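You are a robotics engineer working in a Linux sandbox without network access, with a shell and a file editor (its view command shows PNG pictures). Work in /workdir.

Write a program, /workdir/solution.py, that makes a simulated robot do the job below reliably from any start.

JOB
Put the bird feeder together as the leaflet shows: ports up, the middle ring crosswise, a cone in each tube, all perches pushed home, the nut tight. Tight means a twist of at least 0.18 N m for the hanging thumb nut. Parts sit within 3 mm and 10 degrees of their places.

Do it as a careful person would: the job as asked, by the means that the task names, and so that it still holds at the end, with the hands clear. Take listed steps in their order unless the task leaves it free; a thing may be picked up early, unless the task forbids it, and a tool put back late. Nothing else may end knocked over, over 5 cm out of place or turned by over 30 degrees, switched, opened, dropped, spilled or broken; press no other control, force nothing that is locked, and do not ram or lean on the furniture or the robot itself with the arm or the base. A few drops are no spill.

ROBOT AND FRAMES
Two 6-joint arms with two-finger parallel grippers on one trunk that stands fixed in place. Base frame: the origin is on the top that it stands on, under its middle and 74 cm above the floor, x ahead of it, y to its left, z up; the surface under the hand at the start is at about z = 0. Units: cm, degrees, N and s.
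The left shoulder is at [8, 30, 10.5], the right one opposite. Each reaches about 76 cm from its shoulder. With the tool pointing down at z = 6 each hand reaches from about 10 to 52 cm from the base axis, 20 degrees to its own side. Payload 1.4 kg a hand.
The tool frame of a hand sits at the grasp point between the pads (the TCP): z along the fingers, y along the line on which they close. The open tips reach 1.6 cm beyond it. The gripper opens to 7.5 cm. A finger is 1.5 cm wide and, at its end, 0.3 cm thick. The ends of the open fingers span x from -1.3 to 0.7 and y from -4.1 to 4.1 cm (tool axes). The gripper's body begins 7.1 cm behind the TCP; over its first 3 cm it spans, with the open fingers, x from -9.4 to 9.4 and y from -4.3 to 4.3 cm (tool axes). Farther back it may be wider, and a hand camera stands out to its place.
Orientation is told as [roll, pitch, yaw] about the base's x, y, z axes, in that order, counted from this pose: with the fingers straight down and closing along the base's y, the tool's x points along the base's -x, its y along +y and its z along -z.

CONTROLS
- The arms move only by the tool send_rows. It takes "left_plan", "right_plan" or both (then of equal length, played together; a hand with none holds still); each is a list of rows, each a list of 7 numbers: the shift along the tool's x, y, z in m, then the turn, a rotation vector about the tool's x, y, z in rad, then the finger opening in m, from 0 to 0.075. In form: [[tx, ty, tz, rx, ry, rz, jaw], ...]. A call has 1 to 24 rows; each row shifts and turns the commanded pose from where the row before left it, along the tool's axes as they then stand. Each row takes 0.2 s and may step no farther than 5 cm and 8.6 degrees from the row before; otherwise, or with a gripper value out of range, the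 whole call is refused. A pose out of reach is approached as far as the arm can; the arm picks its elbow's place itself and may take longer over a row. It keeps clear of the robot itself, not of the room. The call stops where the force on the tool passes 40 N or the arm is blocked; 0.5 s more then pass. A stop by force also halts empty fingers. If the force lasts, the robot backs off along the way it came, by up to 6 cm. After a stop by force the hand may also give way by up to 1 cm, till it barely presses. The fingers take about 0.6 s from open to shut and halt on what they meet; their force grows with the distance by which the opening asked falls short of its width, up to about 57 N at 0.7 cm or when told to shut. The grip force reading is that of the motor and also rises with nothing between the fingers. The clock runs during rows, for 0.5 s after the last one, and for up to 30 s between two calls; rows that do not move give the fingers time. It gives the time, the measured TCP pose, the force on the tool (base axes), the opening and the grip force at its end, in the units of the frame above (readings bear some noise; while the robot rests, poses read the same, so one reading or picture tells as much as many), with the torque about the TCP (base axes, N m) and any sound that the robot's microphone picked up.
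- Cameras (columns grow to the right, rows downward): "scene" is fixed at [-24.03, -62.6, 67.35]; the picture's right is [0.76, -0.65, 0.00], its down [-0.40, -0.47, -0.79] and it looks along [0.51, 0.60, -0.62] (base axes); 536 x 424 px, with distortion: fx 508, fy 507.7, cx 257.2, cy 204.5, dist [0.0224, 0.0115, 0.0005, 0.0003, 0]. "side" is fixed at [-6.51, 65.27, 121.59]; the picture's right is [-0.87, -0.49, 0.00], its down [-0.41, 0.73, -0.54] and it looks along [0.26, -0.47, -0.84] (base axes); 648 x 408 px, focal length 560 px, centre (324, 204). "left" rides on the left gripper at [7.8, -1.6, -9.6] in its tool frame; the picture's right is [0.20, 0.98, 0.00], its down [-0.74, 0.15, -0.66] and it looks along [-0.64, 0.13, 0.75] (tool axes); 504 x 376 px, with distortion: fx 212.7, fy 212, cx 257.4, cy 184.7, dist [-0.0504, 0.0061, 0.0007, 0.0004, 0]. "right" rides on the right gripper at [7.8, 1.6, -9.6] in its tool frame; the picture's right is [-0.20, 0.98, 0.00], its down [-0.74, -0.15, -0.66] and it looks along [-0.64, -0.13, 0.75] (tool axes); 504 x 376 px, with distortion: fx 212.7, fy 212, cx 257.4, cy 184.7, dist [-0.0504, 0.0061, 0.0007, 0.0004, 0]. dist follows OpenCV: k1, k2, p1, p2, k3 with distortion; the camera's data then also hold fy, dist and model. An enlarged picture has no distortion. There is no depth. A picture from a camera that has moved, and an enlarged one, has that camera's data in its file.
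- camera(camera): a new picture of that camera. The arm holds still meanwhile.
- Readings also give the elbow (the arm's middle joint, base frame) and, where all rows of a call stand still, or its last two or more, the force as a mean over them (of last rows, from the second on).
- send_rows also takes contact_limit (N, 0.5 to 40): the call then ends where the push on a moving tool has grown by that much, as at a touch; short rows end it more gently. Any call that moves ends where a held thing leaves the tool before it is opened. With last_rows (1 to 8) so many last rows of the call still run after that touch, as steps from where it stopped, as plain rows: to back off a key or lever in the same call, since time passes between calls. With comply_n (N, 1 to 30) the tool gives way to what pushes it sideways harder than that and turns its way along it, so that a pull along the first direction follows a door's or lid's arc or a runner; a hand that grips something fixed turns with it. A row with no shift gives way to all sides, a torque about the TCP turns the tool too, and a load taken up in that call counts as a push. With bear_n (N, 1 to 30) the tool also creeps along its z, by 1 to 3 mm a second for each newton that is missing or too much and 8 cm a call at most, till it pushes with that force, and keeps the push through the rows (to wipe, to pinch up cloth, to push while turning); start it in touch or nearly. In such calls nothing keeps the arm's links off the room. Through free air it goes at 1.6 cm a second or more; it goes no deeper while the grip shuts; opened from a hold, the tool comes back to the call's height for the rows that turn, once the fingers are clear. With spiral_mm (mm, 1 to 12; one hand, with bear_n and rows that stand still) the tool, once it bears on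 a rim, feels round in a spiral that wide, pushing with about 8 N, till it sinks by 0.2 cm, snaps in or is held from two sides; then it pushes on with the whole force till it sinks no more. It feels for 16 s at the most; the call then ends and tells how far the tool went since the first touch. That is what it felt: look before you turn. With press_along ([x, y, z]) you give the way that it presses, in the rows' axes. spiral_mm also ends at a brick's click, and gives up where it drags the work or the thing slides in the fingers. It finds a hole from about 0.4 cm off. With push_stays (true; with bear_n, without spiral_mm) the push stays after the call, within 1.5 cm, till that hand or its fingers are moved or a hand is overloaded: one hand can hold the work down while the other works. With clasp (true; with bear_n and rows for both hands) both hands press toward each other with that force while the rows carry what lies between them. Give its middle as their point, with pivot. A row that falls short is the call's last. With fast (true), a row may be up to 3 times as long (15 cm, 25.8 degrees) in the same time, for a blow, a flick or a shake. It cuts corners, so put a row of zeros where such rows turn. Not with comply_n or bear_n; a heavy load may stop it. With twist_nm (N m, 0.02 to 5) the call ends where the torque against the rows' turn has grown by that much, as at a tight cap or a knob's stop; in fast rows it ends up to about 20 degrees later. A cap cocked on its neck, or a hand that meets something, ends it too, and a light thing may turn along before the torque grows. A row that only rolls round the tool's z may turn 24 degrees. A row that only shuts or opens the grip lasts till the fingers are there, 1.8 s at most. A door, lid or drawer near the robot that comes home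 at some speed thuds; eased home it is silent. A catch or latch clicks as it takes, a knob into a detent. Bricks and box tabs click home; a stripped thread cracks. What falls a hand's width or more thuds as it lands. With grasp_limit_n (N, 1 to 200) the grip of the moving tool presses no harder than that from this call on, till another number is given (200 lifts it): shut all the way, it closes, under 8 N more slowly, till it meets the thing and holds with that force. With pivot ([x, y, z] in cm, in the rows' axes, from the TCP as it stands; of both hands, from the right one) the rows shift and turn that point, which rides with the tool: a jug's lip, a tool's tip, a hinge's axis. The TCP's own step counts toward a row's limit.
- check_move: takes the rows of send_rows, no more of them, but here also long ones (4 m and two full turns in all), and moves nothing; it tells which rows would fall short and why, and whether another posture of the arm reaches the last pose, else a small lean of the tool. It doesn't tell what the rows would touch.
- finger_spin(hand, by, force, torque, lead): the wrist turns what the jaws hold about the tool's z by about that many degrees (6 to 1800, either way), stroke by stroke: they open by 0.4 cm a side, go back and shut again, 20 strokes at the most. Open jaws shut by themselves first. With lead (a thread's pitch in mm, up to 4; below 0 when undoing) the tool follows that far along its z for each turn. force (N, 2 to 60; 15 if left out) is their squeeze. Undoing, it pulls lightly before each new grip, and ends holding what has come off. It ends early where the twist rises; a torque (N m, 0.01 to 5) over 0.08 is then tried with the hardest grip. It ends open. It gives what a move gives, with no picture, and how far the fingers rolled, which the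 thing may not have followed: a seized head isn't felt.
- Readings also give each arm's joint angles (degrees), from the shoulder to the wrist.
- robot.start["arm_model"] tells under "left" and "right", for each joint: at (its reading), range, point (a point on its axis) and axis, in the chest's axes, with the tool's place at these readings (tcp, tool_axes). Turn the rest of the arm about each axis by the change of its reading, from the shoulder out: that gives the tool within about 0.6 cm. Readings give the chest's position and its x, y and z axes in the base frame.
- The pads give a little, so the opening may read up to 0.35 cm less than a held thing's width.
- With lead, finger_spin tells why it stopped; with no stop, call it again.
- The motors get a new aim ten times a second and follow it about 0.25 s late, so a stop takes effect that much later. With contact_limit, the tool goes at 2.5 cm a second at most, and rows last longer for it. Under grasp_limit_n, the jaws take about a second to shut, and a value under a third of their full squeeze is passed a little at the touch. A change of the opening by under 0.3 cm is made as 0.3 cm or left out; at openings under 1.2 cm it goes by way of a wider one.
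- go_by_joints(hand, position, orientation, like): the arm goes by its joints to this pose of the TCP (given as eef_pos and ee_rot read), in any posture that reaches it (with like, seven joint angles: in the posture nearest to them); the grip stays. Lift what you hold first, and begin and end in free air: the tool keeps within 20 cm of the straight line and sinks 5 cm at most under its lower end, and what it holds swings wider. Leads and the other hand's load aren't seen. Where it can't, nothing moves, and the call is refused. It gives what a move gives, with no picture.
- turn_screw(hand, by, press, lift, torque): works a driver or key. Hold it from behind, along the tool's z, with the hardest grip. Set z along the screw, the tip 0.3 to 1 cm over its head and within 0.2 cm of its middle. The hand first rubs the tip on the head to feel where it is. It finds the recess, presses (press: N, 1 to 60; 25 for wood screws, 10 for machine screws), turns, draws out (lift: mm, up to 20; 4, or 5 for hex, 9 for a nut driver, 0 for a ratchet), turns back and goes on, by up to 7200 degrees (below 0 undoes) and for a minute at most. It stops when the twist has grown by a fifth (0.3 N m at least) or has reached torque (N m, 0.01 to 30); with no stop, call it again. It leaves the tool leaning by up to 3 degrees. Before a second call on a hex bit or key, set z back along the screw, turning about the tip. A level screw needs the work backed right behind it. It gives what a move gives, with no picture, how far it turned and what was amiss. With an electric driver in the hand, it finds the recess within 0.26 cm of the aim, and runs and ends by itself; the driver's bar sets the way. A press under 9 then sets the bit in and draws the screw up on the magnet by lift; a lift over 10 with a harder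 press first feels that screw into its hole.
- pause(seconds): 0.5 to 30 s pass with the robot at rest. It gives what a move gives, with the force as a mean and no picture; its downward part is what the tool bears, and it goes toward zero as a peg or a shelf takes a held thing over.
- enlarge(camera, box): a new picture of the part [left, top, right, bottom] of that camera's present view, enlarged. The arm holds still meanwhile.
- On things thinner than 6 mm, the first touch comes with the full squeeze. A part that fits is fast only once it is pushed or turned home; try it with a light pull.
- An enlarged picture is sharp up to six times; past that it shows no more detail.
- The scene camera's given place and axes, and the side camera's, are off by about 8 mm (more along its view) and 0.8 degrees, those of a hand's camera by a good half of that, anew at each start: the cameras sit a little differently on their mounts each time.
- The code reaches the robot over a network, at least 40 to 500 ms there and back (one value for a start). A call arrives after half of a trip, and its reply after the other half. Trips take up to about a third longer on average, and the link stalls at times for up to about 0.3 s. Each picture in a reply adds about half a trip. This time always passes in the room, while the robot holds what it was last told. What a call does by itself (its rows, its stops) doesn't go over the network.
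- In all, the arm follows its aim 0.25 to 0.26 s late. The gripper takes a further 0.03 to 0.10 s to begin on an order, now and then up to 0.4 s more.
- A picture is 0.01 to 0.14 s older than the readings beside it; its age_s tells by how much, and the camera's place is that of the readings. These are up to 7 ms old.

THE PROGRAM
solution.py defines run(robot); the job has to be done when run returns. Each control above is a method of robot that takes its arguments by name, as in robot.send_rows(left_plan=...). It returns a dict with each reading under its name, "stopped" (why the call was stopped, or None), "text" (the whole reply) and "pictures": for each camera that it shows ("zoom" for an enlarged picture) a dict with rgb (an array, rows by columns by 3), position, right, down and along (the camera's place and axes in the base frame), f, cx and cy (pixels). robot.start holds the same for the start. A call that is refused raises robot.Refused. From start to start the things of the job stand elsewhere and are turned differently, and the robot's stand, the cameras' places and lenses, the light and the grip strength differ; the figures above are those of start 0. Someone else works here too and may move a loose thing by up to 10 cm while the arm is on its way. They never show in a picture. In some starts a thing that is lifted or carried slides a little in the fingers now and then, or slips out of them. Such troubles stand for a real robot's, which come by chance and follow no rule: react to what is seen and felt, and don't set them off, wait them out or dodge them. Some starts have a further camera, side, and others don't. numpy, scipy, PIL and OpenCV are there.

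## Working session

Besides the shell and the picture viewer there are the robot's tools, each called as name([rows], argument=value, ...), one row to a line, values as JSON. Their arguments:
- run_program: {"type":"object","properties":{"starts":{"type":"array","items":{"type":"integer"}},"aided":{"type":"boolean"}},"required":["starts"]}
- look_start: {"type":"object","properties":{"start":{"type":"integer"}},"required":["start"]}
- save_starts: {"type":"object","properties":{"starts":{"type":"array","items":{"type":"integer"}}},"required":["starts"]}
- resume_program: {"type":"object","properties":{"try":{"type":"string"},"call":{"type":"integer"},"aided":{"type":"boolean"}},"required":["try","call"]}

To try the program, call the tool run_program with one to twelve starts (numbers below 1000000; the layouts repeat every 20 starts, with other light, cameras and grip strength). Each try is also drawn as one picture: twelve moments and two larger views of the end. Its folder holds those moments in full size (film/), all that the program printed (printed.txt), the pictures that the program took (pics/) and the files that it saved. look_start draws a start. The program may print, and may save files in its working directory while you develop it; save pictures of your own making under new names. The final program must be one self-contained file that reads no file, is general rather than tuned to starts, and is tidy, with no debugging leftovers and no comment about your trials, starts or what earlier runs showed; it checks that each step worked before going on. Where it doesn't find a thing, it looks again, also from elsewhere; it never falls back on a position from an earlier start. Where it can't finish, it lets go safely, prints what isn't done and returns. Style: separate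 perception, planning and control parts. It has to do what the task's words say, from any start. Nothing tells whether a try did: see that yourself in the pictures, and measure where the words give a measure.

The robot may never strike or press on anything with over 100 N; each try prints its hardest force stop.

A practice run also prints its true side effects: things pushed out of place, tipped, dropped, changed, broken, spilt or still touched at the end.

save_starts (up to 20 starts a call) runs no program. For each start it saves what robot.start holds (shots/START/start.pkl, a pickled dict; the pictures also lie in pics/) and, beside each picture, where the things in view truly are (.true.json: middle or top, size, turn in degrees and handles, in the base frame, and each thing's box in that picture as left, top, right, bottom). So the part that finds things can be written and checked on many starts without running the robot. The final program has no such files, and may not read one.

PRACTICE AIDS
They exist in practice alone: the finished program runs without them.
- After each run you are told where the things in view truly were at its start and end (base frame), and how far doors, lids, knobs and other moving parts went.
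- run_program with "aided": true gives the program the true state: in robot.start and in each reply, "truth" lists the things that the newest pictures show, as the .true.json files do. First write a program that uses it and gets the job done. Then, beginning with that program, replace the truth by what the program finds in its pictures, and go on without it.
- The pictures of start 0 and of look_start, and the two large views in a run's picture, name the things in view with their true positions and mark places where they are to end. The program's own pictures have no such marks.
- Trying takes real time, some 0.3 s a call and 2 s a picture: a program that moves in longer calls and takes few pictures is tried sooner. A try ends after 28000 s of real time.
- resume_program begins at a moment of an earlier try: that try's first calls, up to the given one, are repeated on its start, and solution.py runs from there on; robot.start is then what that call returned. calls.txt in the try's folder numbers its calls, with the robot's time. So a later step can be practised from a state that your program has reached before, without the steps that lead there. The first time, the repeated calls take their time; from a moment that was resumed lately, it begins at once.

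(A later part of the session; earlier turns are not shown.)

run_program(starts=[80,81,82,83,85,86,87,89,90,91], aided=true)

```text
start 80: the program ran to its end; ended at 2790 s after 1711 calls; force stops 0; side effects: none; picture: runs/027_start80/film.png
truly, at the start (base frame, cm): bird feeder base middle [31.0, -3.0, 12.4], turned -90.0 degrees; port ring middle [44.1, 35.0, 1.9], turned -90.0 degrees; yellow seed cone middle [44.1, 17.4, 1.7], turned -90.0 degrees; clear seed tube middle [44.1, 24.8, 2.3], turned -90.0 degrees; wooden perch middle [30.4, -27.3, 2.0], turned -90.0 degrees; wooden perch middle [30.4, -39.7, 2.0], turned -90.0 degrees; port ring middle [34.1, 35.0, 1.9], turned -90.0 degrees; yellow seed cone middle [34.1, 17.4, 1.7], turned -90.0 degrees; clear seed tube middle [34.1, 24.8, 2.3], turned -90.0 degrees; wooden perch middle [25.4, -27.3, 2.0], turned -90.0 degrees; wooden perch middle [25.4, -39.7, 2.0], turned -90.0 degrees; port ring middle [24.1, 35.0, 1.9], turned -90.0 degrees; yellow seed cone middle [24.1, 17.4, 1.7], turned -90.0 degrees; clear seed tube middle [24.1, 24.8, 2.3], turned -90.0 degrees; wooden perch middle [20.4, -27.3, 2.0], turned -90.0 degrees; wooden perch middle [20.4, -39.7, 2.0], turned -90.0 degrees
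truly, at the end (base frame, cm): bird feeder base middle [32.4, -3.1, 12.4], turned 176.0 degrees; port ring middle [32.4, -3.1, 14.7], turned -94.0 degrees; yellow seed cone middle [32.4, -3.1, 5.7], turned 77.0 degrees; clear seed tube middle [32.4, -3.1, 11.9], turned 49.0 degrees; wooden perch middle [38.4, -3.8, 8.5], turned 173.0 degrees; wooden perch middle [32.0, -9.2, 2.9], turned -94.0 degrees; port ring middle [32.4, -3.1, 9.1], turned 173.0 degrees; yellow seed cone middle [32.4, -3.1, 11.3], turned 90.0 degrees; clear seed tube middle [32.4, -3.1, 17.5], turned 60.0 degrees; wooden perch middle [31.9, -9.3, 14.2], turned 85.0 degrees; wooden perch middle [32.8, 2.9, 2.9], turned 86.0 degrees; port ring middle [32.4, -3.1, 3.5], turned -94.0 degrees; yellow seed cone middle [32.5, -3.1, 16.9], turned 99.0 degrees; clear seed tube middle [32.4, -3.1, 6.3], turned 92.0 degrees; wooden perch middle [32.9, 2.9, 14.1], turned -95.0 degrees; wooden perch middle [26.4, -2.4, 8.5], turned 173.0 degrees
== call 1663 step15 t=2721 real 5181
!! 595 the left arm was stopped: stopped in row 4 (left hand): the held thing left the tool; the commanded pos
 0, 12.4], -180.0, 0)]
   probe 26 -57.2 [-1.1  1.6  7.2] [-0.18  0.05  0.35] [([32.4, -3.0, 12.4], 179.0, 0)]
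END step 15
real 5358 cpu 521 calls 1711 pics 571

start 81: the program ran to its end; ended at 3029 s after 1928 calls; force stops 0; side effects: none; picture: runs/027_start81/film.png
truly, at the start (base frame, cm): bird feeder base middle [31.0, -8.0, 12.4], turned -90.0 degrees; port ring middle [43.2, 30.2, 1.9], turned -92.0 degrees; yellow seed cone middle [42.7, 12.6, 1.7], turned -92.0 degrees; clear seed tube middle [42.9, 20.0, 2.3], turned -92.0 degrees; wooden perch middle [32.8, -36.6, 2.0], turned -96.0 degrees; wooden perch middle [31.5, -48.9, 2.0], turned -96.0 degrees; port ring middle [33.2, 30.5, 1.9], turned -92.0 degrees; yellow seed cone middle [32.7, 12.9, 1.7], turned -92.0 degrees; clear seed tube middle [32.9, 20.3, 2.3], turned -92.0 degrees; wooden perch middle [27.8, -36.1, 2.0], turned -96.0 degrees; wooden perch middle [26.5, -48.4, 2.0], turned -96.0 degrees; port ring middle [23.2, 30.8, 1.9], turned -92.0 degrees; yellow seed cone middle [22.7, 13.2, 1.7], turned -92.0 degrees; clear seed tube middle [22.9, 20.6, 2.3], turned -92.0 degrees; wooden perch middle [22.8, -35.6, 2.0], turned -96.0 degrees; wooden perch middle [21.6, -47.9, 2.0], turned -96.0 degrees
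truly, at the end (base frame, cm): bird feeder base middle [29.7, -4.6, 12.4], turned -94.0 degrees; port ring middle [29.6, -4.7, 14.7], turned 176.0 degrees; yellow seed cone middle [29.6, -4.7, 5.7], turned 161.0 degrees; clear seed tube middle [29.7, -4.8, 6.3], turned 146.0 degrees; wooden perch middle [23.7, -4.2, 3.0], turned -5.0 degrees; wooden perch middle [29.3, -10.7, 8.5], turned -94.0 degrees; port ring middle [29.7, -4.7, 9.1], turned 86.0 degrees; yellow seed cone middle [29.7, -4.6, 11.3], turned 167.0 degrees; clear seed tube middle [29.6, -4.7, 17.8], turned -84.0 degrees; wooden perch middle [23.6, -4.3, 14.1], turned -4.0 degrees; wooden perch middle [30.1, 1.4, 8.5], turned 86.0 degrees; port ring middle [29.7, -4.7, 3.5], turned 176.0 degrees; yellow seed cone middle [29.6, -4.7, 16.9], turned -168.0 degrees; clear seed tube middle [29.7, -4.7, 11.9], turned 179.0 degrees; wooden perch middle [35.7, -5.1, 14.2], turned 176.0 degrees; wooden perch middle [35.7, -5.1, 2.9], turned -4.0 degrees
== call 1902 trouble t=2991 real 5083
!! 1801 the nut and the rod aren't to be seen together
!! 1833 the base has been moved
!! 1902 the nut and the rod aren't to be seen together
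!! GAVE UP the nut and the rod aren't to be seen together
 
   down 0.25 -0.2 [ 0.08 -0.02  0.1 ]
   down 0.05 1.1 [ 0.08 -0.08  0.03]
   down -0.1 4.2 [0.1  0.06 0.13]
END step 13
real 5135 cpu 685 calls 1928 pics 706

start 82: the program ran to its end; ended at 717 s after 550 calls; force stops 0; side effects: bf ring1 is still touched; picture: runs/027_start82/film.png
truly, at the start (base frame, cm): bird feeder base middle [26.0, -8.0, 12.4], turned -90.0 degrees; port ring middle [38.4, 31.2, 1.9], turned -88.0 degrees; yellow seed cone middle [38.9, 13.6, 1.7], turned -88.0 degrees; clear seed tube middle [38.7, 21.0, 2.3], turned -88.0 degrees; wooden perch middle [26.6, -32.3, 2.0], turned -90.0 degrees; wooden perch middle [26.6, -44.7, 2.0], turned -90.0 degrees; port ring middle [28.4, 31.0, 1.9], turned -88.0 degrees; yellow seed cone middle [28.9, 13.4, 1.7], turned -88.0 degrees; clear seed tube middle [28.7, 20.8, 2.3], turned -88.0 degrees; wooden perch middle [21.6, -32.3, 2.0], turned -90.0 degrees; wooden perch middle [21.6, -44.7, 2.0], turned -90.0 degrees; port ring middle [18.4, 30.7, 1.9], turned -88.0 degrees; yellow seed cone middle [18.9, 13.1, 1.7], turned -88.0 degrees; clear seed tube middle [18.7, 20.5, 2.3], turned -88.0 degrees; wooden perch middle [16.6, -32.3, 2.0], turned -90.0 degrees; wooden perch middle [16.6, -44.7, 2.0], turned -90.0 degrees
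truly, at the end (base frame, cm): bird feeder base middle [26.0, -8.0, 12.4], turned -90.0 degrees; port ring middle [38.4, 31.2, 1.9], turned -88.0 degrees; yellow seed cone middle [38.9, 13.6, 1.7], turned -88.0 degrees; clear seed tube middle [38.7, 21.1, 2.3], turned -88.0 degrees; wooden perch middle [26.9, -31.9, 2.0], turned -90.0 degrees; wooden perch middle [27.0, -44.3, 2.0], turned -90.0 degrees; port ring middle [38.9, 29.5, 11.8], turned 4.0 degrees; yellow seed cone middle [28.9, 13.4, 1.7], turned -88.0 degrees; clear seed tube middle [28.7, 20.8, 2.3], turned -88.0 degrees; wooden perch middle [21.9, -32.0, 2.0], turned -90.0 degrees; wooden perch middle [22.3, -21.1, 0.4], turned 70.0 degrees; port ring middle [18.4, 30.7, 1.9], turned -88.0 degrees; yellow seed cone middle [18.9, 13.1, 1.7], turned -88.0 degrees; clear seed tube middle [18.7, 20.5, 2.3], turned -88.0 degrees; wooden perch middle [16.9, -32.0, 2.0], turned -90.0 degrees; wooden perch middle [44.9, 29.9, 10.9], turned 3.0 degrees
== call 545 trouble t=699 real 1293
!! 545 no room to set the ring down
!! 545 no room to set the ring down
!! 545 no room to set the ring down
!! GAVE UP no room to set the ring down
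 7. -13.  59.]
   climb spare_place [0. 0. 0. 0.] [17. 14. 45.]
   climb spare_place [0. 0. 0. 0.] [44. -5.  6.]
END step 2
real 1325 cpu 200 calls 550 pics 206

start 83: the program ran to its end; ended at 1114 s after 741 calls; force stops 0; side effects: bf ring0 is still touched; picture: runs/027_start83/film.png
truly, at the start (base frame, cm): bird feeder base middle [26.0, -3.0, 12.4], turned -90.0 degrees; port ring middle [38.4, 35.8, 1.9], turned -88.0 degrees; yellow seed cone middle [38.9, 18.2, 1.7], turned -88.0 degrees; clear seed tube middle [38.7, 25.6, 2.3], turned -88.0 degrees; wooden perch middle [26.6, -27.3, 2.0], turned -90.0 degrees; wooden perch middle [26.6, -39.7, 2.0], turned -90.0 degrees; port ring middle [28.5, 35.5, 1.9], turned -88.0 degrees; yellow seed cone middle [28.9, 17.9, 1.7], turned -88.0 degrees; clear seed tube middle [28.7, 25.3, 2.3], turned -88.0 degrees; wooden perch middle [21.6, -27.3, 2.0], turned -90.0 degrees; wooden perch middle [21.6, -39.7, 2.0], turned -90.0 degrees; port ring middle [18.5, 35.2, 1.9], turned -88.0 degrees; yellow seed cone middle [18.9, 17.6, 1.7], turned -88.0 degrees; clear seed tube middle [18.7, 25.0, 2.3], turned -88.0 degrees; wooden perch middle [16.6, -27.3, 2.0], turned -90.0 degrees; wooden perch middle [16.6, -39.7, 2.0], turned -90.0 degrees
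truly, at the end (base frame, cm): bird feeder base middle [26.1, -3.0, 12.4], turned -90.0 degrees; port ring middle [39.2, 29.5, 11.4], turned -7.0 degrees; yellow seed cone middle [38.9, 18.2, 1.7], turned -88.0 degrees; clear seed tube middle [26.2, -3.0, 6.6], turned -86.0 degrees; wooden perch middle [26.6, -27.3, 2.0], turned -90.0 degrees; wooden perch middle [32.2, -3.2, 3.0], turned -3.0 degrees; port ring middle [26.2, -2.9, 3.5], turned -2.0 degrees; yellow seed cone middle [28.9, 17.9, 1.7], turned -88.0 degrees; clear seed tube middle [28.7, 25.3, 2.3], turned -88.0 degrees; wooden perch middle [36.7, 29.7, 17.0], turned -5.0 degrees; wooden perch middle [20.1, -2.8, 3.0], turned 179.0 degrees; port ring middle [18.5, 35.2, 1.9], turned -88.0 degrees; yellow seed cone middle [26.1, -2.9, 5.7], turned -149.0 degrees; clear seed tube middle [18.7, 25.0, 2.3], turned -88.0 degrees; wooden perch middle [16.6, -27.3, 2.0], turned -90.0 degrees; wooden perch middle [40.6, 29.3, 5.5], turned -8.0 degrees
== call 723 trouble t=1073 real 2148
!! 723 no room to set the ring down
!! 723 no room to set the ring down
!! 723 no room to set the ring down
!! GAVE UP no room to set the ring down
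 . 291.]
   climb spare_place [0. 0. 0. 0.] [ 43. -16. 246.]
   climb spare_place [0. 0. 0. 0.] [ 28.  27. 343.]
END step 5
real 2229 cpu 348 calls 741 pics 264

start 85: the program ran to its end; ended at 2418 s after 1868 calls; force stops 2, the hardest at 44 N; side effects: none; picture: runs/027_start85/film.png
truly, at the start (base frame, cm): bird feeder base middle [26.0, -3.0, 12.4], turned -90.0 degrees; port ring middle [39.5, 34.7, 1.9], turned -90.0 degrees; yellow seed cone middle [39.5, 17.1, 1.7], turned -90.0 degrees; clear seed tube middle [39.5, 24.5, 2.3], turned -90.0 degrees; wooden perch middle [26.6, -27.3, 2.0], turned -90.0 degrees; wooden perch middle [26.6, -39.7, 2.0], turned -90.0 degrees; port ring middle [29.5, 34.7, 1.9], turned -90.0 degrees; yellow seed cone middle [29.5, 17.1, 1.7], turned -90.0 degrees; clear seed tube middle [29.5, 24.5, 2.3], turned -90.0 degrees; wooden perch middle [21.6, -27.3, 2.0], turned -90.0 degrees; wooden perch middle [21.6, -39.7, 2.0], turned -90.0 degrees; port ring middle [19.5, 34.7, 1.9], turned -90.0 degrees; yellow seed cone middle [19.5, 17.1, 1.7], turned -90.0 degrees; clear seed tube middle [19.5, 24.5, 2.3], turned -90.0 degrees; wooden perch middle [16.6, -27.3, 2.0], turned -90.0 degrees; wooden perch middle [16.6, -39.7, 2.0], turned -90.0 degrees
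truly, at the end (base frame, cm): bird feeder base middle [26.8, -3.5, 12.4], turned -87.0 degrees; port ring middle [26.8, -3.5, 9.1], turned -88.0 degrees; yellow seed cone middle [26.8, -3.6, 16.9], turned 175.0 degrees; clear seed tube middle [26.8, -3.5, 6.3], turned 154.0 degrees; wooden perch middle [26.6, 2.6, 8.5], turned -89.0 degrees; wooden perch middle [32.9, -3.1, 3.0], turned 3.0 degrees; port ring middle [26.9, -3.5, 3.5], turned 4.0 degrees; yellow seed cone middle [26.9, -3.5, 11.3], turned -167.0 degrees; clear seed tube middle [26.8, -3.5, 11.9], turned -171.0 degrees; wooden perch middle [20.7, -3.8, 14.1], turned 2.0 degrees; wooden perch middle [20.8, -3.9, 3.0], turned -177.0 degrees; port ring middle [26.8, -3.5, 14.7], turned -177.0 degrees; yellow seed cone middle [26.9, -3.5, 5.7], turned -158.0 degrees; clear seed tube middle [26.8, -3.5, 17.6], turned -142.0 degrees; wooden perch middle [32.8, -3.2, 14.1], turned -177.0 degrees; wooden perch middle [27.0, -9.5, 8.6], turned -89.0 degrees
== call 1849 trouble t=2397 real 4457
!! 1726 the fingers missed the nut
!! 1799 the right arm was stopped: stopped in row 1 (right hand): the force on the tool passed its limit at 44
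!! 1849 the right arm was stopped: stopped in row 1 (right hand): the force on the tool passed its limit at 44
!! GAVE UP the right arm was stopped: stopped in row 1 (right hand): the force on the tool passed its limit at
 l passed its limit at 44 N (the readings are from after the stop); the commanded pose is now the measured one
END step 13
real 4476 cpu 692 calls 1868 pics 718

start 86: the program ran to its end; ended at 2164 s after 1609 calls; force stops 0; side effects: none; picture: runs/027_start86/film.png
truly, at the start (base frame, cm): bird feeder base middle [26.0, -3.0, 12.4], turned -90.0 degrees; port ring middle [39.1, 34.7, 1.9], turned -90.0 degrees; yellow seed cone middle [39.0, 17.1, 1.7], turned -90.0 degrees; clear seed tube middle [39.1, 24.5, 2.3], turned -90.0 degrees; wooden perch middle [26.6, -27.3, 2.0], turned -90.0 degrees; wooden perch middle [26.6, -39.7, 2.0], turned -90.0 degrees; port ring middle [29.1, 34.7, 1.9], turned -90.0 degrees; yellow seed cone middle [29.0, 17.1, 1.7], turned -90.0 degrees; clear seed tube middle [29.1, 24.5, 2.3], turned -90.0 degrees; wooden perch middle [21.6, -27.3, 2.0], turned -90.0 degrees; wooden perch middle [21.6, -39.7, 2.0], turned -90.0 degrees; port ring middle [19.1, 34.7, 1.9], turned -90.0 degrees; yellow seed cone middle [19.0, 17.1, 1.7], turned -90.0 degrees; clear seed tube middle [19.1, 24.5, 2.3], turned -90.0 degrees; wooden perch middle [16.6, -27.3, 2.0], turned -90.0 degrees; wooden perch middle [16.6, -39.7, 2.0], turned -90.0 degrees
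truly, at the end (base frame, cm): bird feeder base middle [27.8, -1.7, 12.4], turned 147.0 degrees; port ring middle [27.8, -1.7, 9.1], turned 145.0 degrees; yellow seed cone middle [27.8, -1.6, 5.7], turned 98.0 degrees; clear seed tube middle [27.7, -1.7, 6.3], turned 148.0 degrees; wooden perch middle [32.7, -5.2, 8.5], turned 145.0 degrees; wooden perch middle [31.1, 3.3, 2.9], turned 56.0 degrees; port ring middle [27.7, -1.7, 3.5], turned 56.0 degrees; yellow seed cone middle [27.8, -1.6, 16.9], turned 62.0 degrees; clear seed tube middle [27.7, -1.7, 11.9], turned 56.0 degrees; wooden perch middle [31.2, 3.3, 14.1], turned -124.0 degrees; wooden perch middle [24.4, -6.7, 2.9], turned -124.0 degrees; port ring middle [27.8, -1.7, 14.7], turned 56.0 degrees; yellow seed cone middle [27.7, -1.7, 11.3], turned 79.0 degrees; clear seed tube middle [27.8, -1.7, 17.4], turned 98.0 degrees; wooden perch middle [24.4, -6.7, 14.1], turned 55.0 degrees; wooden perch middle [22.8, 1.8, 8.5], turned 145.0 degrees
== call 1565 step15 t=2113 real 4740
  -1.7, 12.4], 148.0, 0)]
   probe 26 -64.1 [-3.3  1.5  8.1] [0.02 0.01 0.29] [([27.8, -1.7, 12.4], 148.0, 0)]
END step 15
real 4888 cpu 524 calls 1609 pics 517

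start 87: the program ran to its end; ended at 4104 s after 2616 calls; force stops 0; side effects: none; picture: runs/027_start87/film.png
truly, at the start (base frame, cm): bird feeder base middle [31.0, -3.0, 12.4], turned -90.0 degrees; port ring middle [44.5, 34.7, 1.9], turned -90.0 degrees; yellow seed cone middle [44.5, 17.1, 1.7], turned -90.0 degrees; clear seed tube middle [44.5, 24.5, 2.3], turned -90.0 degrees; wooden perch middle [31.6, -27.3, 2.0], turned -90.0 degrees; wooden perch middle [31.6, -39.7, 2.0], turned -90.0 degrees; port ring middle [34.5, 34.7, 1.9], turned -90.0 degrees; yellow seed cone middle [34.5, 17.1, 1.7], turned -90.0 degrees; clear seed tube middle [34.5, 24.5, 2.3], turned -90.0 degrees; wooden perch middle [26.6, -27.3, 2.0], turned -90.0 degrees; wooden perch middle [26.6, -39.7, 2.0], turned -90.0 degrees; port ring middle [24.5, 34.7, 1.9], turned -90.0 degrees; yellow seed cone middle [24.5, 17.1, 1.7], turned -90.0 degrees; clear seed tube middle [24.5, 24.5, 2.3], turned -90.0 degrees; wooden perch middle [21.6, -27.3, 2.0], turned -90.0 degrees; wooden perch middle [21.6, -39.7, 2.0], turned -90.0 degrees
truly, at the end (base frame, cm): bird feeder base middle [31.3, -2.7, 12.4], turned -91.0 degrees; port ring middle [31.4, -2.8, 14.7], turned -1.0 degrees; yellow seed cone middle [31.3, -2.8, 11.3], turned 172.0 degrees; clear seed tube middle [31.3, -2.7, 11.9], turned 153.0 degrees; wooden perch middle [31.4, 3.3, 8.6], turned -91.0 degrees; port ring middle [31.3, -2.8, 9.1], turned -91.0 degrees; yellow seed cone middle [31.3, -2.8, 16.9], turned -177.0 degrees; clear seed tube middle [31.4, -2.7, 17.7], turned -79.0 degrees; wooden perch middle [37.4, -2.9, 14.1], turned -1.0 degrees; wooden perch middle [25.3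, -2.6, 2.9], turned 177.0 degrees; port ring middle [31.4, -2.8, 3.5], turned -1.0 degrees; yellow seed cone middle [31.3, -2.8, 5.7], turned -163.0 degrees; clear seed tube middle [31.4, -2.8, 6.3], turned -169.0 degrees; wooden perch middle [25.3, -2.6, 14.1], turned 179.0 degrees; wooden perch middle [31.2, -8.8, 8.5], turned -91.0 degrees; copper hood middle [31.4, -2.7, 20.8], turned -43.0 degrees
== call 2608 trouble t=4093 real 5897
!! 1914 no nut to be found
!! 2082 the nut isn't where it was
!! 2608 no nut to be found
!! GAVE UP no nut to be found
   lost ['nut']
!! 2608 no nut to be found
== call 2608 trouble t=4093 real 5897
!! GAVE UP no nut to be found
END step 13
real 5905 cpu 697 calls 2616 pics 929

start 89: the program ran to its end; ended at 1817 s after 1524 calls; force stops 0; side effects: none; picture: runs/027_start89/film.png
truly, at the start (base frame, cm): bird feeder base middle [31.0, -8.0, 12.4], turned -90.0 degrees; port ring middle [42.0, 31.2, 1.9], turned -90.0 degrees; yellow seed cone middle [42.2, 13.6, 1.7], turned -90.0 degrees; clear seed tube middle [42.1, 21.0, 2.3], turned -90.0 degrees; wooden perch middle [31.0, -34.6, 2.0], turned -95.0 degrees; wooden perch middle [30.0, -47.0, 2.0], turned -95.0 degrees; port ring middle [32.0, 31.1, 1.9], turned -90.0 degrees; yellow seed cone middle [32.2, 13.5, 1.7], turned -90.0 degrees; clear seed tube middle [32.1, 20.9, 2.3], turned -90.0 degrees; wooden perch middle [26.1, -34.2, 2.0], turned -95.0 degrees; wooden perch middle [25.0, -46.6, 2.0], turned -95.0 degrees; port ring middle [22.0, 31.0, 1.9], turned -90.0 degrees; yellow seed cone middle [22.2, 13.4, 1.7], turned -90.0 degrees; clear seed tube middle [22.1, 20.8, 2.3], turned -90.0 degrees; wooden perch middle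 [21.1, -33.8, 2.0], turned -95.0 degrees; wooden perch middle [20.1, -46.2, 2.0], turned -95.0 degrees
truly, at the end (base frame, cm): bird feeder base middle [30.7, -8.0, 12.4], turned -86.0 degrees; port ring middle [30.7, -8.0, 9.1], turned 93.0 degrees; yellow seed cone middle [30.7, -8.0, 5.7], turned 170.0 degrees; clear seed tube middle [30.7, -8.0, 11.9], turned -71.0 degrees; wooden perch middle [24.7, -8.3, 2.9], turned 3.0 degrees; wooden perch middle [31.0, -14.0, 8.6], turned -87.0 degrees; port ring middle [30.7, -8.0, 3.5], turned -177.0 degrees; yellow seed cone middle [30.7, -8.0, 11.3], turned -171.0 degrees; clear seed tube middle [30.7, -7.9, 17.7], turned -67.0 degrees; wooden perch middle [24.6, -8.5, 14.2], turned 6.0 degrees; wooden perch middle [30.4, -1.9, 8.6], turned 92.0 degrees; port ring middle [30.7, -8.0, 14.7], turned -175.0 degrees; yellow seed cone middle [30.6, -8.0, 16.9], turned -150.0 degrees; clear seed tube middle [30.7, -8.0, 6.3], turned -161.0 degrees; wooden perch middle [36.7, -7.4, 14.1], turned -175.0 degrees; wooden perch middle [36.8, -7.7, 2.9], turned 3.0 degrees
== call 1507 trouble t=1798 real 3566
!! 1400 the tube and the rod aren't to be seen together
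!! 1451 the tube and the rod aren't to be seen together
!! 1507 the tube and the rod aren't to be seen together
!! GAVE UP the tube and the rod aren't to be seen together
 een together
== call 1507 trouble t=1798 real 3566
!! GAVE UP the tube and the rod aren't to be seen together
END step 10
real 3592 cpu 576 calls 1524 pics 575

start 90: the program ran to its end; ended at 1318 s after 912 calls; force stops 1, the hardest at 49 N; side effects: bf ring0 is still touched; picture: runs/027_start90/film.png
truly, at the start (base frame, cm): bird feeder base middle [26.0, -3.0, 12.4], turned -90.0 degrees; port ring middle [39.5, 34.7, 1.9], turned -90.0 degrees; yellow seed cone middle [39.5, 17.1, 1.7], turned -90.0 degrees; clear seed tube middle [39.5, 24.5, 2.3], turned -90.0 degrees; wooden perch middle [26.6, -27.3, 2.0], turned -90.0 degrees; wooden perch middle [26.6, -39.7, 2.0], turned -90.0 degrees; port ring middle [29.5, 34.7, 1.9], turned -90.0 degrees; yellow seed cone middle [29.5, 17.1, 1.7], turned -90.0 degrees; clear seed tube middle [29.5, 24.5, 2.3], turned -90.0 degrees; wooden perch middle [21.6, -27.3, 2.0], turned -90.0 degrees; wooden perch middle [21.6, -39.7, 2.0], turned -90.0 degrees; port ring middle [19.5, 34.7, 1.9], turned -90.0 degrees; yellow seed cone middle [19.5, 17.1, 1.7], turned -90.0 degrees; clear seed tube middle [19.5, 24.5, 2.3], turned -90.0 degrees; wooden perch middle [16.6, -27.3, 2.0], turned -90.0 degrees; wooden perch middle [16.6, -39.7, 2.0], turned -90.0 degrees
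truly, at the end (base frame, cm): bird feeder base middle [25.6, -6.1, 12.4], turned -89.0 degrees; port ring middle [27.8, 26.6, 12.6], turned 160.0 degrees; yellow seed cone middle [39.5, 17.1, 1.7], turned -90.0 degrees; clear seed tube middle [25.6, -6.2, 6.6], turned 141.0 degrees; wooden perch middle [19.5, -6.2, 2.9], turned -1.0 degrees; wooden perch middle [31.7, -6.1, 3.0], turned 0.0 degrees; port ring middle [25.6, -6.2, 3.5], turned 1.0 degrees; yellow seed cone middle [29.5, 17.1, 1.7], turned -90.0 degrees; clear seed tube middle [29.5, 24.5, 2.3], turned -90.0 degrees; wooden perch middle [21.6, -27.3, 2.0], turned -90.0 degrees; wooden perch middle [22.5, 28.6, 10.5], turned 161.0 degrees; port ring middle [19.5, 34.7, 1.9], turned -90.0 degrees; yellow seed cone middle [25.6, -6.2, 5.7], turned -161.0 degrees; clear seed tube middle [19.5, 24.5, 2.3], turned -90.0 degrees; wooden perch middle [16.6, -27.3, 2.0], turned -90.0 degrees; wooden perch middle [16.6, -39.7, 2.0], turned -90.0 degrees
== call 895 trouble t=1272 real 2399
!! 891 the right arm was stopped: stopped in row 2 (right hand): the arm was blocked (hand on the other arm);
!! 894 the right arm was stopped: stopped in row 2 (right hand): the arm was blocked (hand on the other arm);
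!! 895 the left arm was stopped: out of reach
!! GAVE UP the left arm was stopped: out of reach
 s far as the arm can: row 1 (row 1: joint 4 at its end (1 is at the shoulder); short by 3.2 cm and 6.0 degrees)
END step 5
real 2512 cpu 416 calls 912 pics 330

start 91: the program ran to its end; ended at 3461 s after 2959 calls; force stops 0; side effects: none; picture: runs/027_start91/film.png
truly, at the start (base frame, cm): bird feeder base middle [31.0, -8.0, 12.4], turned -90.0 degrees; port ring middle [44.1, 30.6, 1.9], turned -90.0 degrees; yellow seed cone middle [44.0, 13.0, 1.7], turned -90.0 degrees; clear seed tube middle [44.1, 20.4, 2.3], turned -90.0 degrees; wooden perch middle [29.4, -36.2, 2.0], turned -83.0 degrees; wooden perch middle [30.9, -48.5, 2.0], turned -83.0 degrees; port ring middle [34.1, 30.7, 1.9], turned -90.0 degrees; yellow seed cone middle [34.0, 13.1, 1.7], turned -90.0 degrees; clear seed tube middle [34.1, 20.5, 2.3], turned -90.0 degrees; wooden perch middle [24.4, -36.8, 2.0], turned -83.0 degrees; wooden perch middle [26.0, -49.1, 2.0], turned -83.0 degrees; port ring middle [24.1, 30.7, 1.9], turned -90.0 degrees; yellow seed cone middle [24.0, 13.1, 1.7], turned -90.0 degrees; clear seed tube middle [24.1, 20.5, 2.3], turned -90.0 degrees; wooden perch middle [19.4, -37.4, 2.0], turned -83.0 degrees; wooden perch middle [21.0, -49.7, 2.0], turned -83.0 degrees
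truly, at the end (base frame, cm): bird feeder base middle [31.3, -8.2, 12.4], turned -89.0 degrees; port ring middle [31.3, -8.2, 9.1], turned 91.0 degrees; yellow seed cone middle [31.4, -8.2, 5.7], turned 170.0 degrees; clear seed tube middle [31.3, -8.2, 11.9], turned 155.0 degrees; wooden perch middle [31.3, -14.2, 8.5], turned -90.0 degrees; wooden perch middle [31.2, -2.1, 8.5], turned 90.0 degrees; port ring middle [31.3, -8.2, 3.5], turned 1.0 degrees; yellow seed cone middle [31.3, -8.2, 11.3], turned -175.0 degrees; clear seed tube middle [31.3, -8.2, 17.5], turned -75.0 degrees; wooden perch middle [37.4, -8.2, 14.1], turned 179.0 degrees; wooden perch middle [25.3, -8.2, 2.9], turned -180.0 degrees; port ring middle [31.3, -8.2, 14.7], turned 180.0 degrees; clear seed tube middle [31.3, -8.1, 6.3], turned -164.0 degrees; wooden perch middle [25.3, -8.1, 14.1], turned 180.0 degrees; wooden perch middle [37.4, -8.1, 2.9], turned 1.0 degrees; copper hood middle [31.3, -8.1, 20.6], turned -41.0 degrees
== call 2951 trouble t=3452 real 5576
!! 2112 no nut to be found
!! 2536 no nut to be found
!! 2951 no nut to be found
!! GAVE UP no nut to be found
  lost ['nut']
!! 2951 no nut to be found
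== call 2951 trouble t=3452 real 5576
!! GAVE UP no nut to be found
END step 13
real 5584 cpu 842 calls 2959 pics 1059
```

```bash
cd /workdir
cp -r src dev/src_c8
grep -n "stroke\|probe\|!!" runs/027_start80/dev.txt | cut -c1-170; grep -n "stroke\|probe\|!!" runs/027_start86/dev.txt | cut -c1-170
```

```text
161:!! 595 the left arm was stopped: stopped in row 4 (left hand): the held thing left the tool; the commanded pose is now the measured one
407:   stroke 1426 False [ 0.04 -0.05 -0.2 ] [-0.7 -3.8  1.8] [ 0.05 -0.03  0.08] [([31.3, -3.2, 12.4], -90.0, 0)]
415:   strokes left 68 9 -117
420:   stroke 1461 False [ 0.16  0.16 -0.18] [-2.7 -1.4  2.2] [0.13 0.13 0.08] [([31.3, -3.2, 12.4], -90.0, 0)]
422:   stroke 1472 False [ 0.05  0.11 -0.18] [-6.8  2.   1.1] [-0.13 -0.02  0.05] [([31.3, -3.2, 12.4], -90.0, 0)]
424:   stroke 1483 False [ 0.06  0.1  -0.16] [-4.9  1.9  1.5] [-0.17 -0.1  -0.01] [([31.3, -3.2, 12.4], -90.0, 0)]
426:   stroke 1496 False [ 0.01  0.09 -0.25] [-5.9  0.4  0.4] [0.   0.03 0.05] [([31.3, -3.2, 12.4], -90.0, 0)]
428:   stroke 1507 False [ 0.04  0.11 -0.3 ] [-7.4  0.1  1. ] [ 0.07 -0.06  0.06] [([31.3, -3.2, 12.4], -90.0, 0)]
429:== call 1510 stroke4 t=2431 real 4370
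431:   stroke 1518 False [-0.01  0.05 -0.18] [-6.2  1.3  0.1] [-0.02 -0.03  0.04] [([31.3, -3.2, 12.4], -90.0, 0)]
433:   stroke 1530 False [ 0.03  0.09 -0.21] [-5.9  1.3 -0.1] [-0.13 -0.02  0.03] [([31.3, -3.2, 12.4], -90.0, 0)]
435:   stroke 1541 False [ 0.04  0.12 -0.19] [-7.4  2.5 -0.2] [-0.19 -0.13  0.03] [([31.3, -3.2, 12.4], -90.0, 0)]
437:   stroke 1553 False [ 0.05  0.15 -0.16] [-7.2  3.   2.4] [ 0.02 -0.14  0.04] [([31.3, -3.2, 12.4], -90.0, 0)]
439:   stroke 1564 False [ 0.07  0.1  -0.31] [-6.9 -0.5  0.1] [-0.06 -0.07  0.06] [([31.3, -3.3, 12.4], -90.0, 0)]
440:== call 1567 stroke9 t=2541 real 4645
442:   stroke 1576 False [-0.    0.05 -0.18] [-7.2 -0.5  0. ] [-0.12 -0.01  0.03] [([31.3, -3.2, 12.4], -90.0, 0)]
444:   stroke 1587 False [ 0.02  0.08 -0.35] [-5.1  0.6  5. ] [-0.01  0.08  0.08] [([31.3, -3.2, 12.4], -90.0, 0)]
446:   stroke 1598 False [ 0.06  0.13 -0.45] [-8.4  1.   0.9] [-0.28 -0.16  0.01] [([31.3, -3.2, 12.4], -90.0, 0)]
448:   stroke 1611 False [ 0.01  0.11 -0.48] [-7.6  2.   3.9] [-0.12 -0.12  0.05] [([31.4, -3.1, 12.4], -91.0, 0)]
450:   stroke 1622 False [ 0.03  0.15 -0.29] [-5.5  2.5  4.2] [-0.05 -0.07  0.04] [([31.4, -3.1, 12.4], -91.0, 0)]
451:== call 1625 stroke14 t=2651 real 4969
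453:   stroke 1635 False [ 0.01  0.15 -0.2 ] [0.5 0.8 9.6] [ 0.1  -0.07  0.08] [([31.4, -3.1, 12.4], -91.0, 0)]
456:   stroke 1646 True [0. 0. 0.] [-5.9  1.5  0.4] [-0.09 -0.03  0.02] [([31.6, -3.1, 12.4], -151.0, 0)]
459:   stroke 1659 True [0. 0. 0.] [0.3 5.4 0.1] [-0.07  0.   -0.16] [([31.9, -3.2, 12.4], -163.0, 0)]
461:   probe 0 -33.0 [-0.4 -0.2 11.4] [ 0.04 -0.01  0.03] [([31.9, -3.2, 12.4], -163.0, 0)]
462:   probe 2 -34.1 [-2.6 -1.  10.4] [-0.03 -0.1   0.22] [([31.9, -3.1, 12.4], -164.0, 0)]
463:   probe 4 -35.9 [-1.9 -0.8  9.3] [-0.14 -0.08  0.28] [([32.1, -3.1, 12.4], -165.0, 0)]
464:   probe 6 -37.7 [-1.5 -0.2  9.8] [-0.1   0.11  0.26] [([32.1, -3.1, 12.4], -167.0, 0)]
465:   probe 8 -39.7 [-1.2 -1.7  9.7] [-0.03  0.02  0.47] [([32.2, -3.0, 12.4], -168.0, 0)]
466:   probe 10 -41.4 [-2.   0.1  4.7] [-0.06 -0.18  0.46] [([32.2, -3.0, 12.4], -168.0, 0)]
467:   probe 12 -43.5 [-1.5 -0.6  9.4] [-0.11  0.    0.28] [([32.3, -3.0, 12.4], -170.0, 0)]
468:   probe 14 -45.4 [-0.3 -0.7  7.5] [-0.22 -0.04  0.42] [([32.3, -3.0, 12.4], -171.0, 0)]
469:   probe 16 -47.4 [-1.1  0.3  6.5] [-0.17 -0.06  0.32] [([32.4, -3.0, 12.4], -173.0, 0)]
470:   probe 18 -49.2 [-0.6 -1.8  9.6] [0.02 0.05 0.46] [([32.4, -3.0, 12.4], -174.0, 0)]
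471:   probe 20 -51.2 [-0.3 -0.6  9. ] [-0.09  0.05  0.3 ] [([32.4, -3.0, 12.4], -176.0, 0)]
472:   probe 22 -53.1 [-0.3 -0.8  7.3] [-0.08  0.09  0.27] [([32.4, -3.0, 12.4], -178.0, 0)]
473:   probe 24 -55.3 [ 0.3  0.  10.5] [0.04 0.15 0.28] [([32.4, -3.0, 12.4], -180.0, 0)]
474:   probe 26 -57.2 [-1.1  1.6  7.2] [-0.18  0.05  0.35] [([32.4, -3.0, 12.4], 179.0, 0)]
382:   stroke 1295 False [-0.26  0.05 -0.32] [-0.1 -4.1 -0.7] [ 0.01 -0.04  0.1 ] [([25.9, -3.0, 12.4], -90.0, 0)]
390:   strokes left 60 3 -120
395:   stroke 1331 False [-0.09  0.11 -0.3 ] [-5.5  1.3  0.1] [-0.01 -0.09  0.05] [([25.9, -3.0, 12.4], -90.0, 0)]
397:   stroke 1343 False [ 0.06  0.13 -0.25] [-6.5  2.3  1.7] [0.05 0.02 0.05] [([25.9, -3.0, 12.4], -90.0, 0)]
399:   stroke 1354 False [ 0.03  0.1  -0.17] [-5.4  2.2  1.6] [-0.1  -0.07  0.07] [([26.0, -3.0, 12.4], -91.0, 0)]
401:   stroke 1365 False [ 0.07  0.02 -0.1 ] [-5.   1.8 -0.2] [0.03 0.01 0.08] [([26.0, -3.0, 12.4], -91.0, 0)]
403:   stroke 1377 False [ 0.06  0.05 -0.23] [-5.4  2.2  3.7] [-0.05  0.    0.08] [([26.0, -3.0, 12.4], -91.0, 0)]
404:== call 1380 stroke4 t=1824 real 3759
406:   stroke 1388 False [-0.08 -0.04 -0.14] [-4.5  3.6  5.6] [-0.14 -0.04  0.07] [([26.0, -3.0, 12.4], -91.0, 0)]
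408:   stroke 1399 False [ 0.06  0.02 -0.24] [-5.9  1.   2.7] [-0.18 -0.07  0.08] [([26.0, -3.0, 12.4], -91.0, 0)]
410:   stroke 1410 False [-0.04 -0.03 -0.32] [-4.7  0.1  3.4] [ 0.   -0.02  0.07] [([26.0, -3.0, 12.4], -91.0, 0)]
412:   stroke 1423 False [-0.05 -0.03 -0.14] [-5.9 -1.2  3.4] [0.09 0.05 0.06] [([26.0, -3.0, 12.4], -91.0, 0)]
414:   stroke 1434 False [ 0.04 -0.01 -0.12] [-4.8  0.   4. ] [-0.04  0.09  0.13] [([26.0, -3.0, 12.4], -91.0, 0)]
415:== call 1437 stroke9 t=1915 real 4095
417:   stroke 1445 False [-0.06 -0.05 -0.11] [-5.4 -1.5  4.2] [0.13 0.   0.07] [([26.0, -3.0, 12.4], -91.0, 0)]
419:   stroke 1458 False [-0.02  0.01 -0.28] [-7.1 -1.5  2.3] [ 0.04 -0.1   0.09] [([26.0, -2.9, 12.4], -90.0, 0)]
421:   stroke 1469 False [-0.13 -0.02 -0.11] [ 2.   0.9 12.2] [0.09 0.04 0.05] [([26.1, -2.9, 12.4], -90.0, 0)]
423:   stroke 1480 False [-0.01 -0.02 -0.14] [-0.6 -0.9  7.8] [0.02 0.1  0.09] [([26.1, -2.9, 12.4], -90.0, 0)]
425:   stroke 1491 False [-0.04  0.04 -0.23] [-5.1  0.9  4.8] [ 0.   -0.02  0.04] [([26.2, -2.8, 12.4], -89.0, 0)]
426:== call 1494 stroke14 t=2008 real 4374
428:   stroke 1502 False [-0.09 -0.21 -0.11] [-5.5 -2.   1.1] [-0.07  0.16  0.02] [([26.2, -2.8, 12.4], -90.0, 0)]
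430:   stroke 1513 False [-0.3  -0.09 -0.14] [-5.8 -1.3  5. ] [ 0.11 -0.08  0.19] [([26.2, -2.6, 12.4], -91.0, 0)]
433:   stroke 1525 True [0. 0. 0.] [3.7 0.3 3.7] [-0.01  0.04 -0.1 ] [([26.8, -2.4, 12.4], -104.0, 0)]
435:   stroke 1537 False [ 0.14  0.08 -0.48] [-3.9  1.1  3.2] [-0.21  0.    0.32] [([27.1, -2.1, 12.4], 170.0, 0)]
438:   stroke 1549 True [0. 0. 0.] [ 1.5  5.  -0.6] [-0.05 -0.12 -0.08] [([27.2, -1.9, 12.4], 162.0, 0)]
439:== call 1552 stroke19 t=2100 real 4690
442:   stroke 1561 True [0. 0. 0.] [-1.4  4.4 -0.1] [-0.17 -0.05 -0.1 ] [([27.4, -1.8, 12.4], 153.0, 0)]
444:   probe 0 -39.6 [-2.8  1.4 12.1] [0.07 0.05 0.  ] [([27.4, -1.8, 12.4], 153.0, 0)]
445:   probe 2 -41.1 [-2.4  1.5 11.3] [0.   0.06 0.04] [([27.4, -1.8, 12.4], 153.0, 0)]
446:   probe 4 -43.0 [-3.4  2.2  7. ] [-0.06 -0.04  0.1 ] [([27.4, -1.8, 12.4], 153.0, 0)]
447:   probe 6 -45.5 [-3.2  0.9 11. ] [0.05 0.09 0.27] [([27.4, -1.8, 12.4], 153.0, 0)]
448:   probe 8 -46.7 [-3.1  0.3  9.5] [0.   0.09 0.28] [([27.4, -1.8, 12.4], 153.0, 0)]
449:   probe 10 -49.0 [-3.7  1.7  5.5] [-0.03 -0.16  0.37] [([27.5, -1.8, 12.4], 152.0, 0)]
450:   probe 12 -50.7 [-1.7 -0.6  9.3] [ 0.02 -0.01  0.43] [([27.6, -1.7, 12.4], 151.0, 0)]
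451:   probe 14 -52.6 [-2.1 -1.9 10.3] [0.13 0.06 0.38] [([27.6, -1.7, 12.4], 151.0, 0)]
452:   probe 16 -54.2 [-3.   1.5  6. ] [-0.08  0.04  0.46] [([27.6, -1.7, 12.4], 151.0, 0)]
453:   probe 18 -56.2 [-2.   1.8  5.9] [-0.11  0.04  0.27] [([27.6, -1.7, 12.4], 150.0, 0)]
454:   probe 20 -58.0 [-0.7 -2.2 10.5] [0.11 0.01 0.44] [([27.7, -1.7, 12.4], 149.0, 0)]
455:   probe 22 -60.0 [-3.2  2.2  6.5] [-0.11  0.05  0.29] [([27.7, -1.7, 12.4], 149.0, 0)]
456:   probe 24 -62.2 [ 0.3 -0.3  9.1] [0.03 0.14 0.29] [([27.7, -1.7, 12.4], 148.0, 0)]
457:   probe 26 -64.1 [-3.3  1.5  8.1] [0.02 0.01 0.29] [([27.8, -1.7, 12.4], 148.0, 0)]
```

View /workdir/runs/027_start80/film.png

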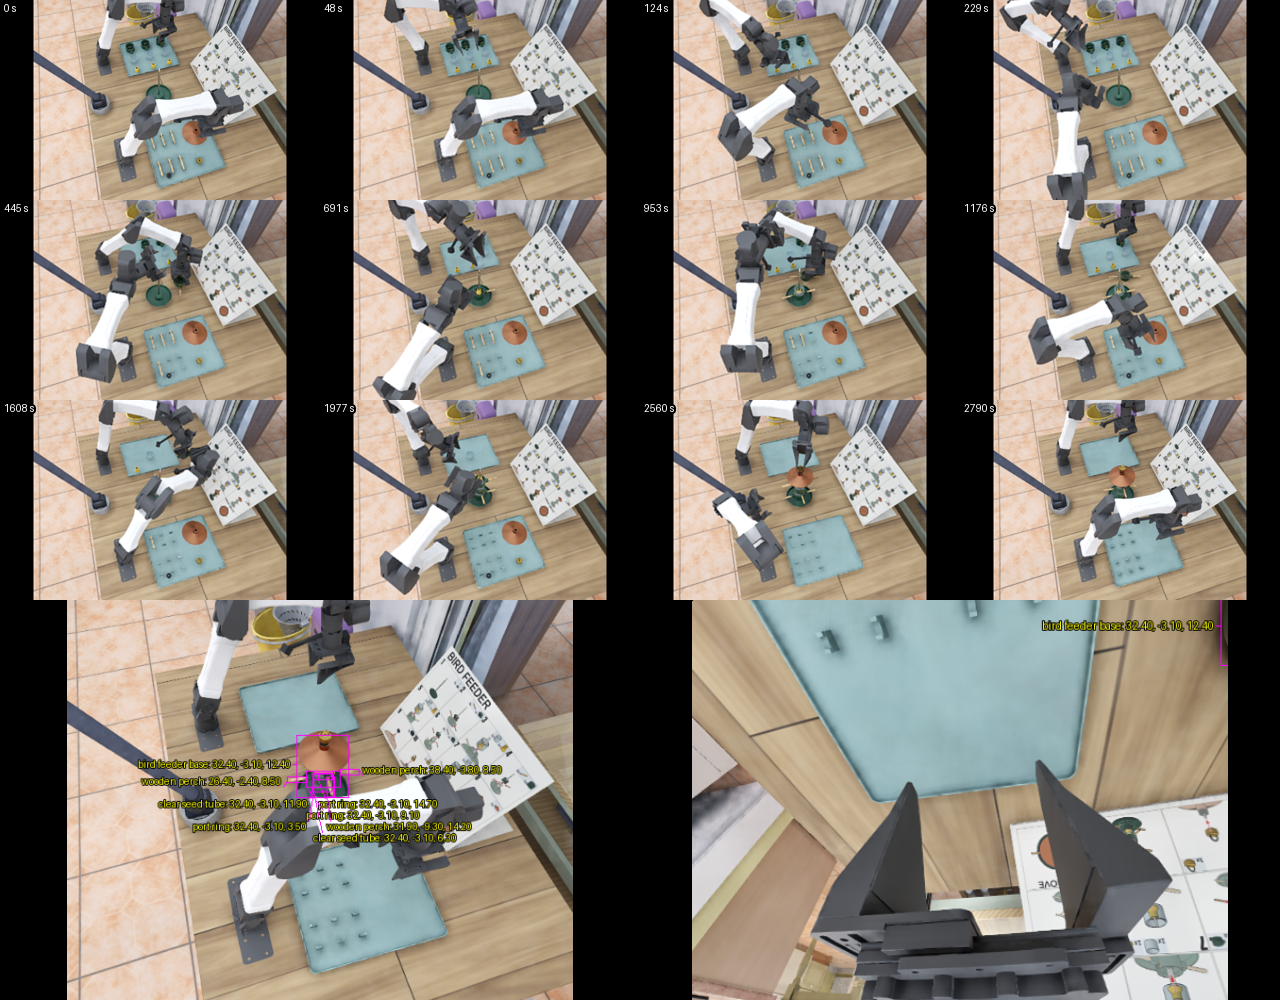

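```bash
cd /workdir
for s in 80 81 82 83 85 86 87 89 90 91; do echo "--- $s"; grep "!!" runs/027_start$s/dev.txt | uniq | cut -c1-210; done
```

```text
--- 80
!! 595 the left arm was stopped: stopped in row 4 (left hand): the held thing left the tool; the commanded pose is now the measured one
--- 81
!! 839 the tube and the rod aren't to be seen together
!! 1242 the washer doesn't sit in the fingers
!! 1401 the right arm was stopped: out of reach
!! 1448 the right arm was stopped: out of reach
!! 1622 the nut and the rod aren't to be seen together
!! 1704 the nut and the rod aren't to be seen together
!! 1801 the nut and the rod aren't to be seen together
!! 1833 the base has been moved
!! 1902 the nut and the rod aren't to be seen together
!! GAVE UP the nut and the rod aren't to be seen together
--- 82
!! 346 a perch isn't in its socket
!! 545 the fingers missed the perch
!! 545 no room to set the ring down
!! GAVE UP no room to set the ring down
--- 83
!! 723 the ring didn't go over the rod
!! 723 no room to set the ring down
!! GAVE UP no room to set the ring down
--- 85
!! 759 the cone didn't go over the rod
!! 823 the base isn't where it was
!! 984 the tube and the rod aren't to be seen together
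!! 1488 the right arm was stopped: stopped in row 4 (right hand): the held thing left the tool; the commanded pose is now the measured one
!! 1673 the fingers missed the nut
!! 1726 the fingers missed the nut
!! 1799 the right arm was stopped: stopped in row 1 (right hand): the force on the tool passed its limit at 44 N (the readings are from after the stop); the commanded pose is now the measured one
!! 1849 the right arm was stopped: stopped in row 1 (right hand): the force on the tool passed its limit at 44 N (the readings are from after the stop); the commanded pose is now the measured one
!! GAVE UP the right arm was stopped: stopped in row 1 (right hand): the force on the tool passed its limit at 44 N (the readings are from after the stop); the commanded pose is now the measured one
--- 86
--- 87
!! 992 no free way for the right arm
!! 1358 the right arm was stopped: out of reach
!! 1411 the nut isn't where it was
!! 1914 no nut to be found
!! 2082 the nut isn't where it was
!! 2608 no nut to be found
!! GAVE UP no nut to be found
--- 89
!! 1255 the tube and the rod aren't to be seen together
!! 1302 the tube and the rod aren't to be seen together
!! 1400 the tube and the rod aren't to be seen together
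!! 1451 the tube and the rod aren't to be seen together
!! 1507 the tube and the rod aren't to be seen together
!! GAVE UP the tube and the rod aren't to be seen together
--- 90
!! 259 the fingers missed the perch
!! 282 the base has been moved
!! 326 the ring isn't where it was
!! 888 the fingers missed the perch
!! 890 the right arm was stopped: stopped in row 6 (right hand): the arm was blocked (hand on the other arm); the commanded pose is now the measured one
!! 891 the right arm was stopped: stopped in row 2 (right hand): the arm was blocked (hand on the other arm); the commanded pose is now the measured one
!! 894 the right arm was stopped: stopped in row 2 (right hand): the arm was blocked (hand on the other arm); the commanded pose is now the measured one
!! 895 the left arm was stopped: out of reach
!! GAVE UP the left arm was stopped: out of reach
--- 91
!! 241 a perch didn't find its socket
!! 924 the tube and the rod aren't to be seen together
!! 962 the tube isn't on its seat
!! 1395 the right arm was stopped: out of reach
!! 1520 the right arm was stopped: out of reach
!! 1583 the nut isn't where it was
!! 2112 no nut to be found
!! 2536 no nut to be found
!! 2951 no nut to be found
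!! GAVE UP no nut to be found
```

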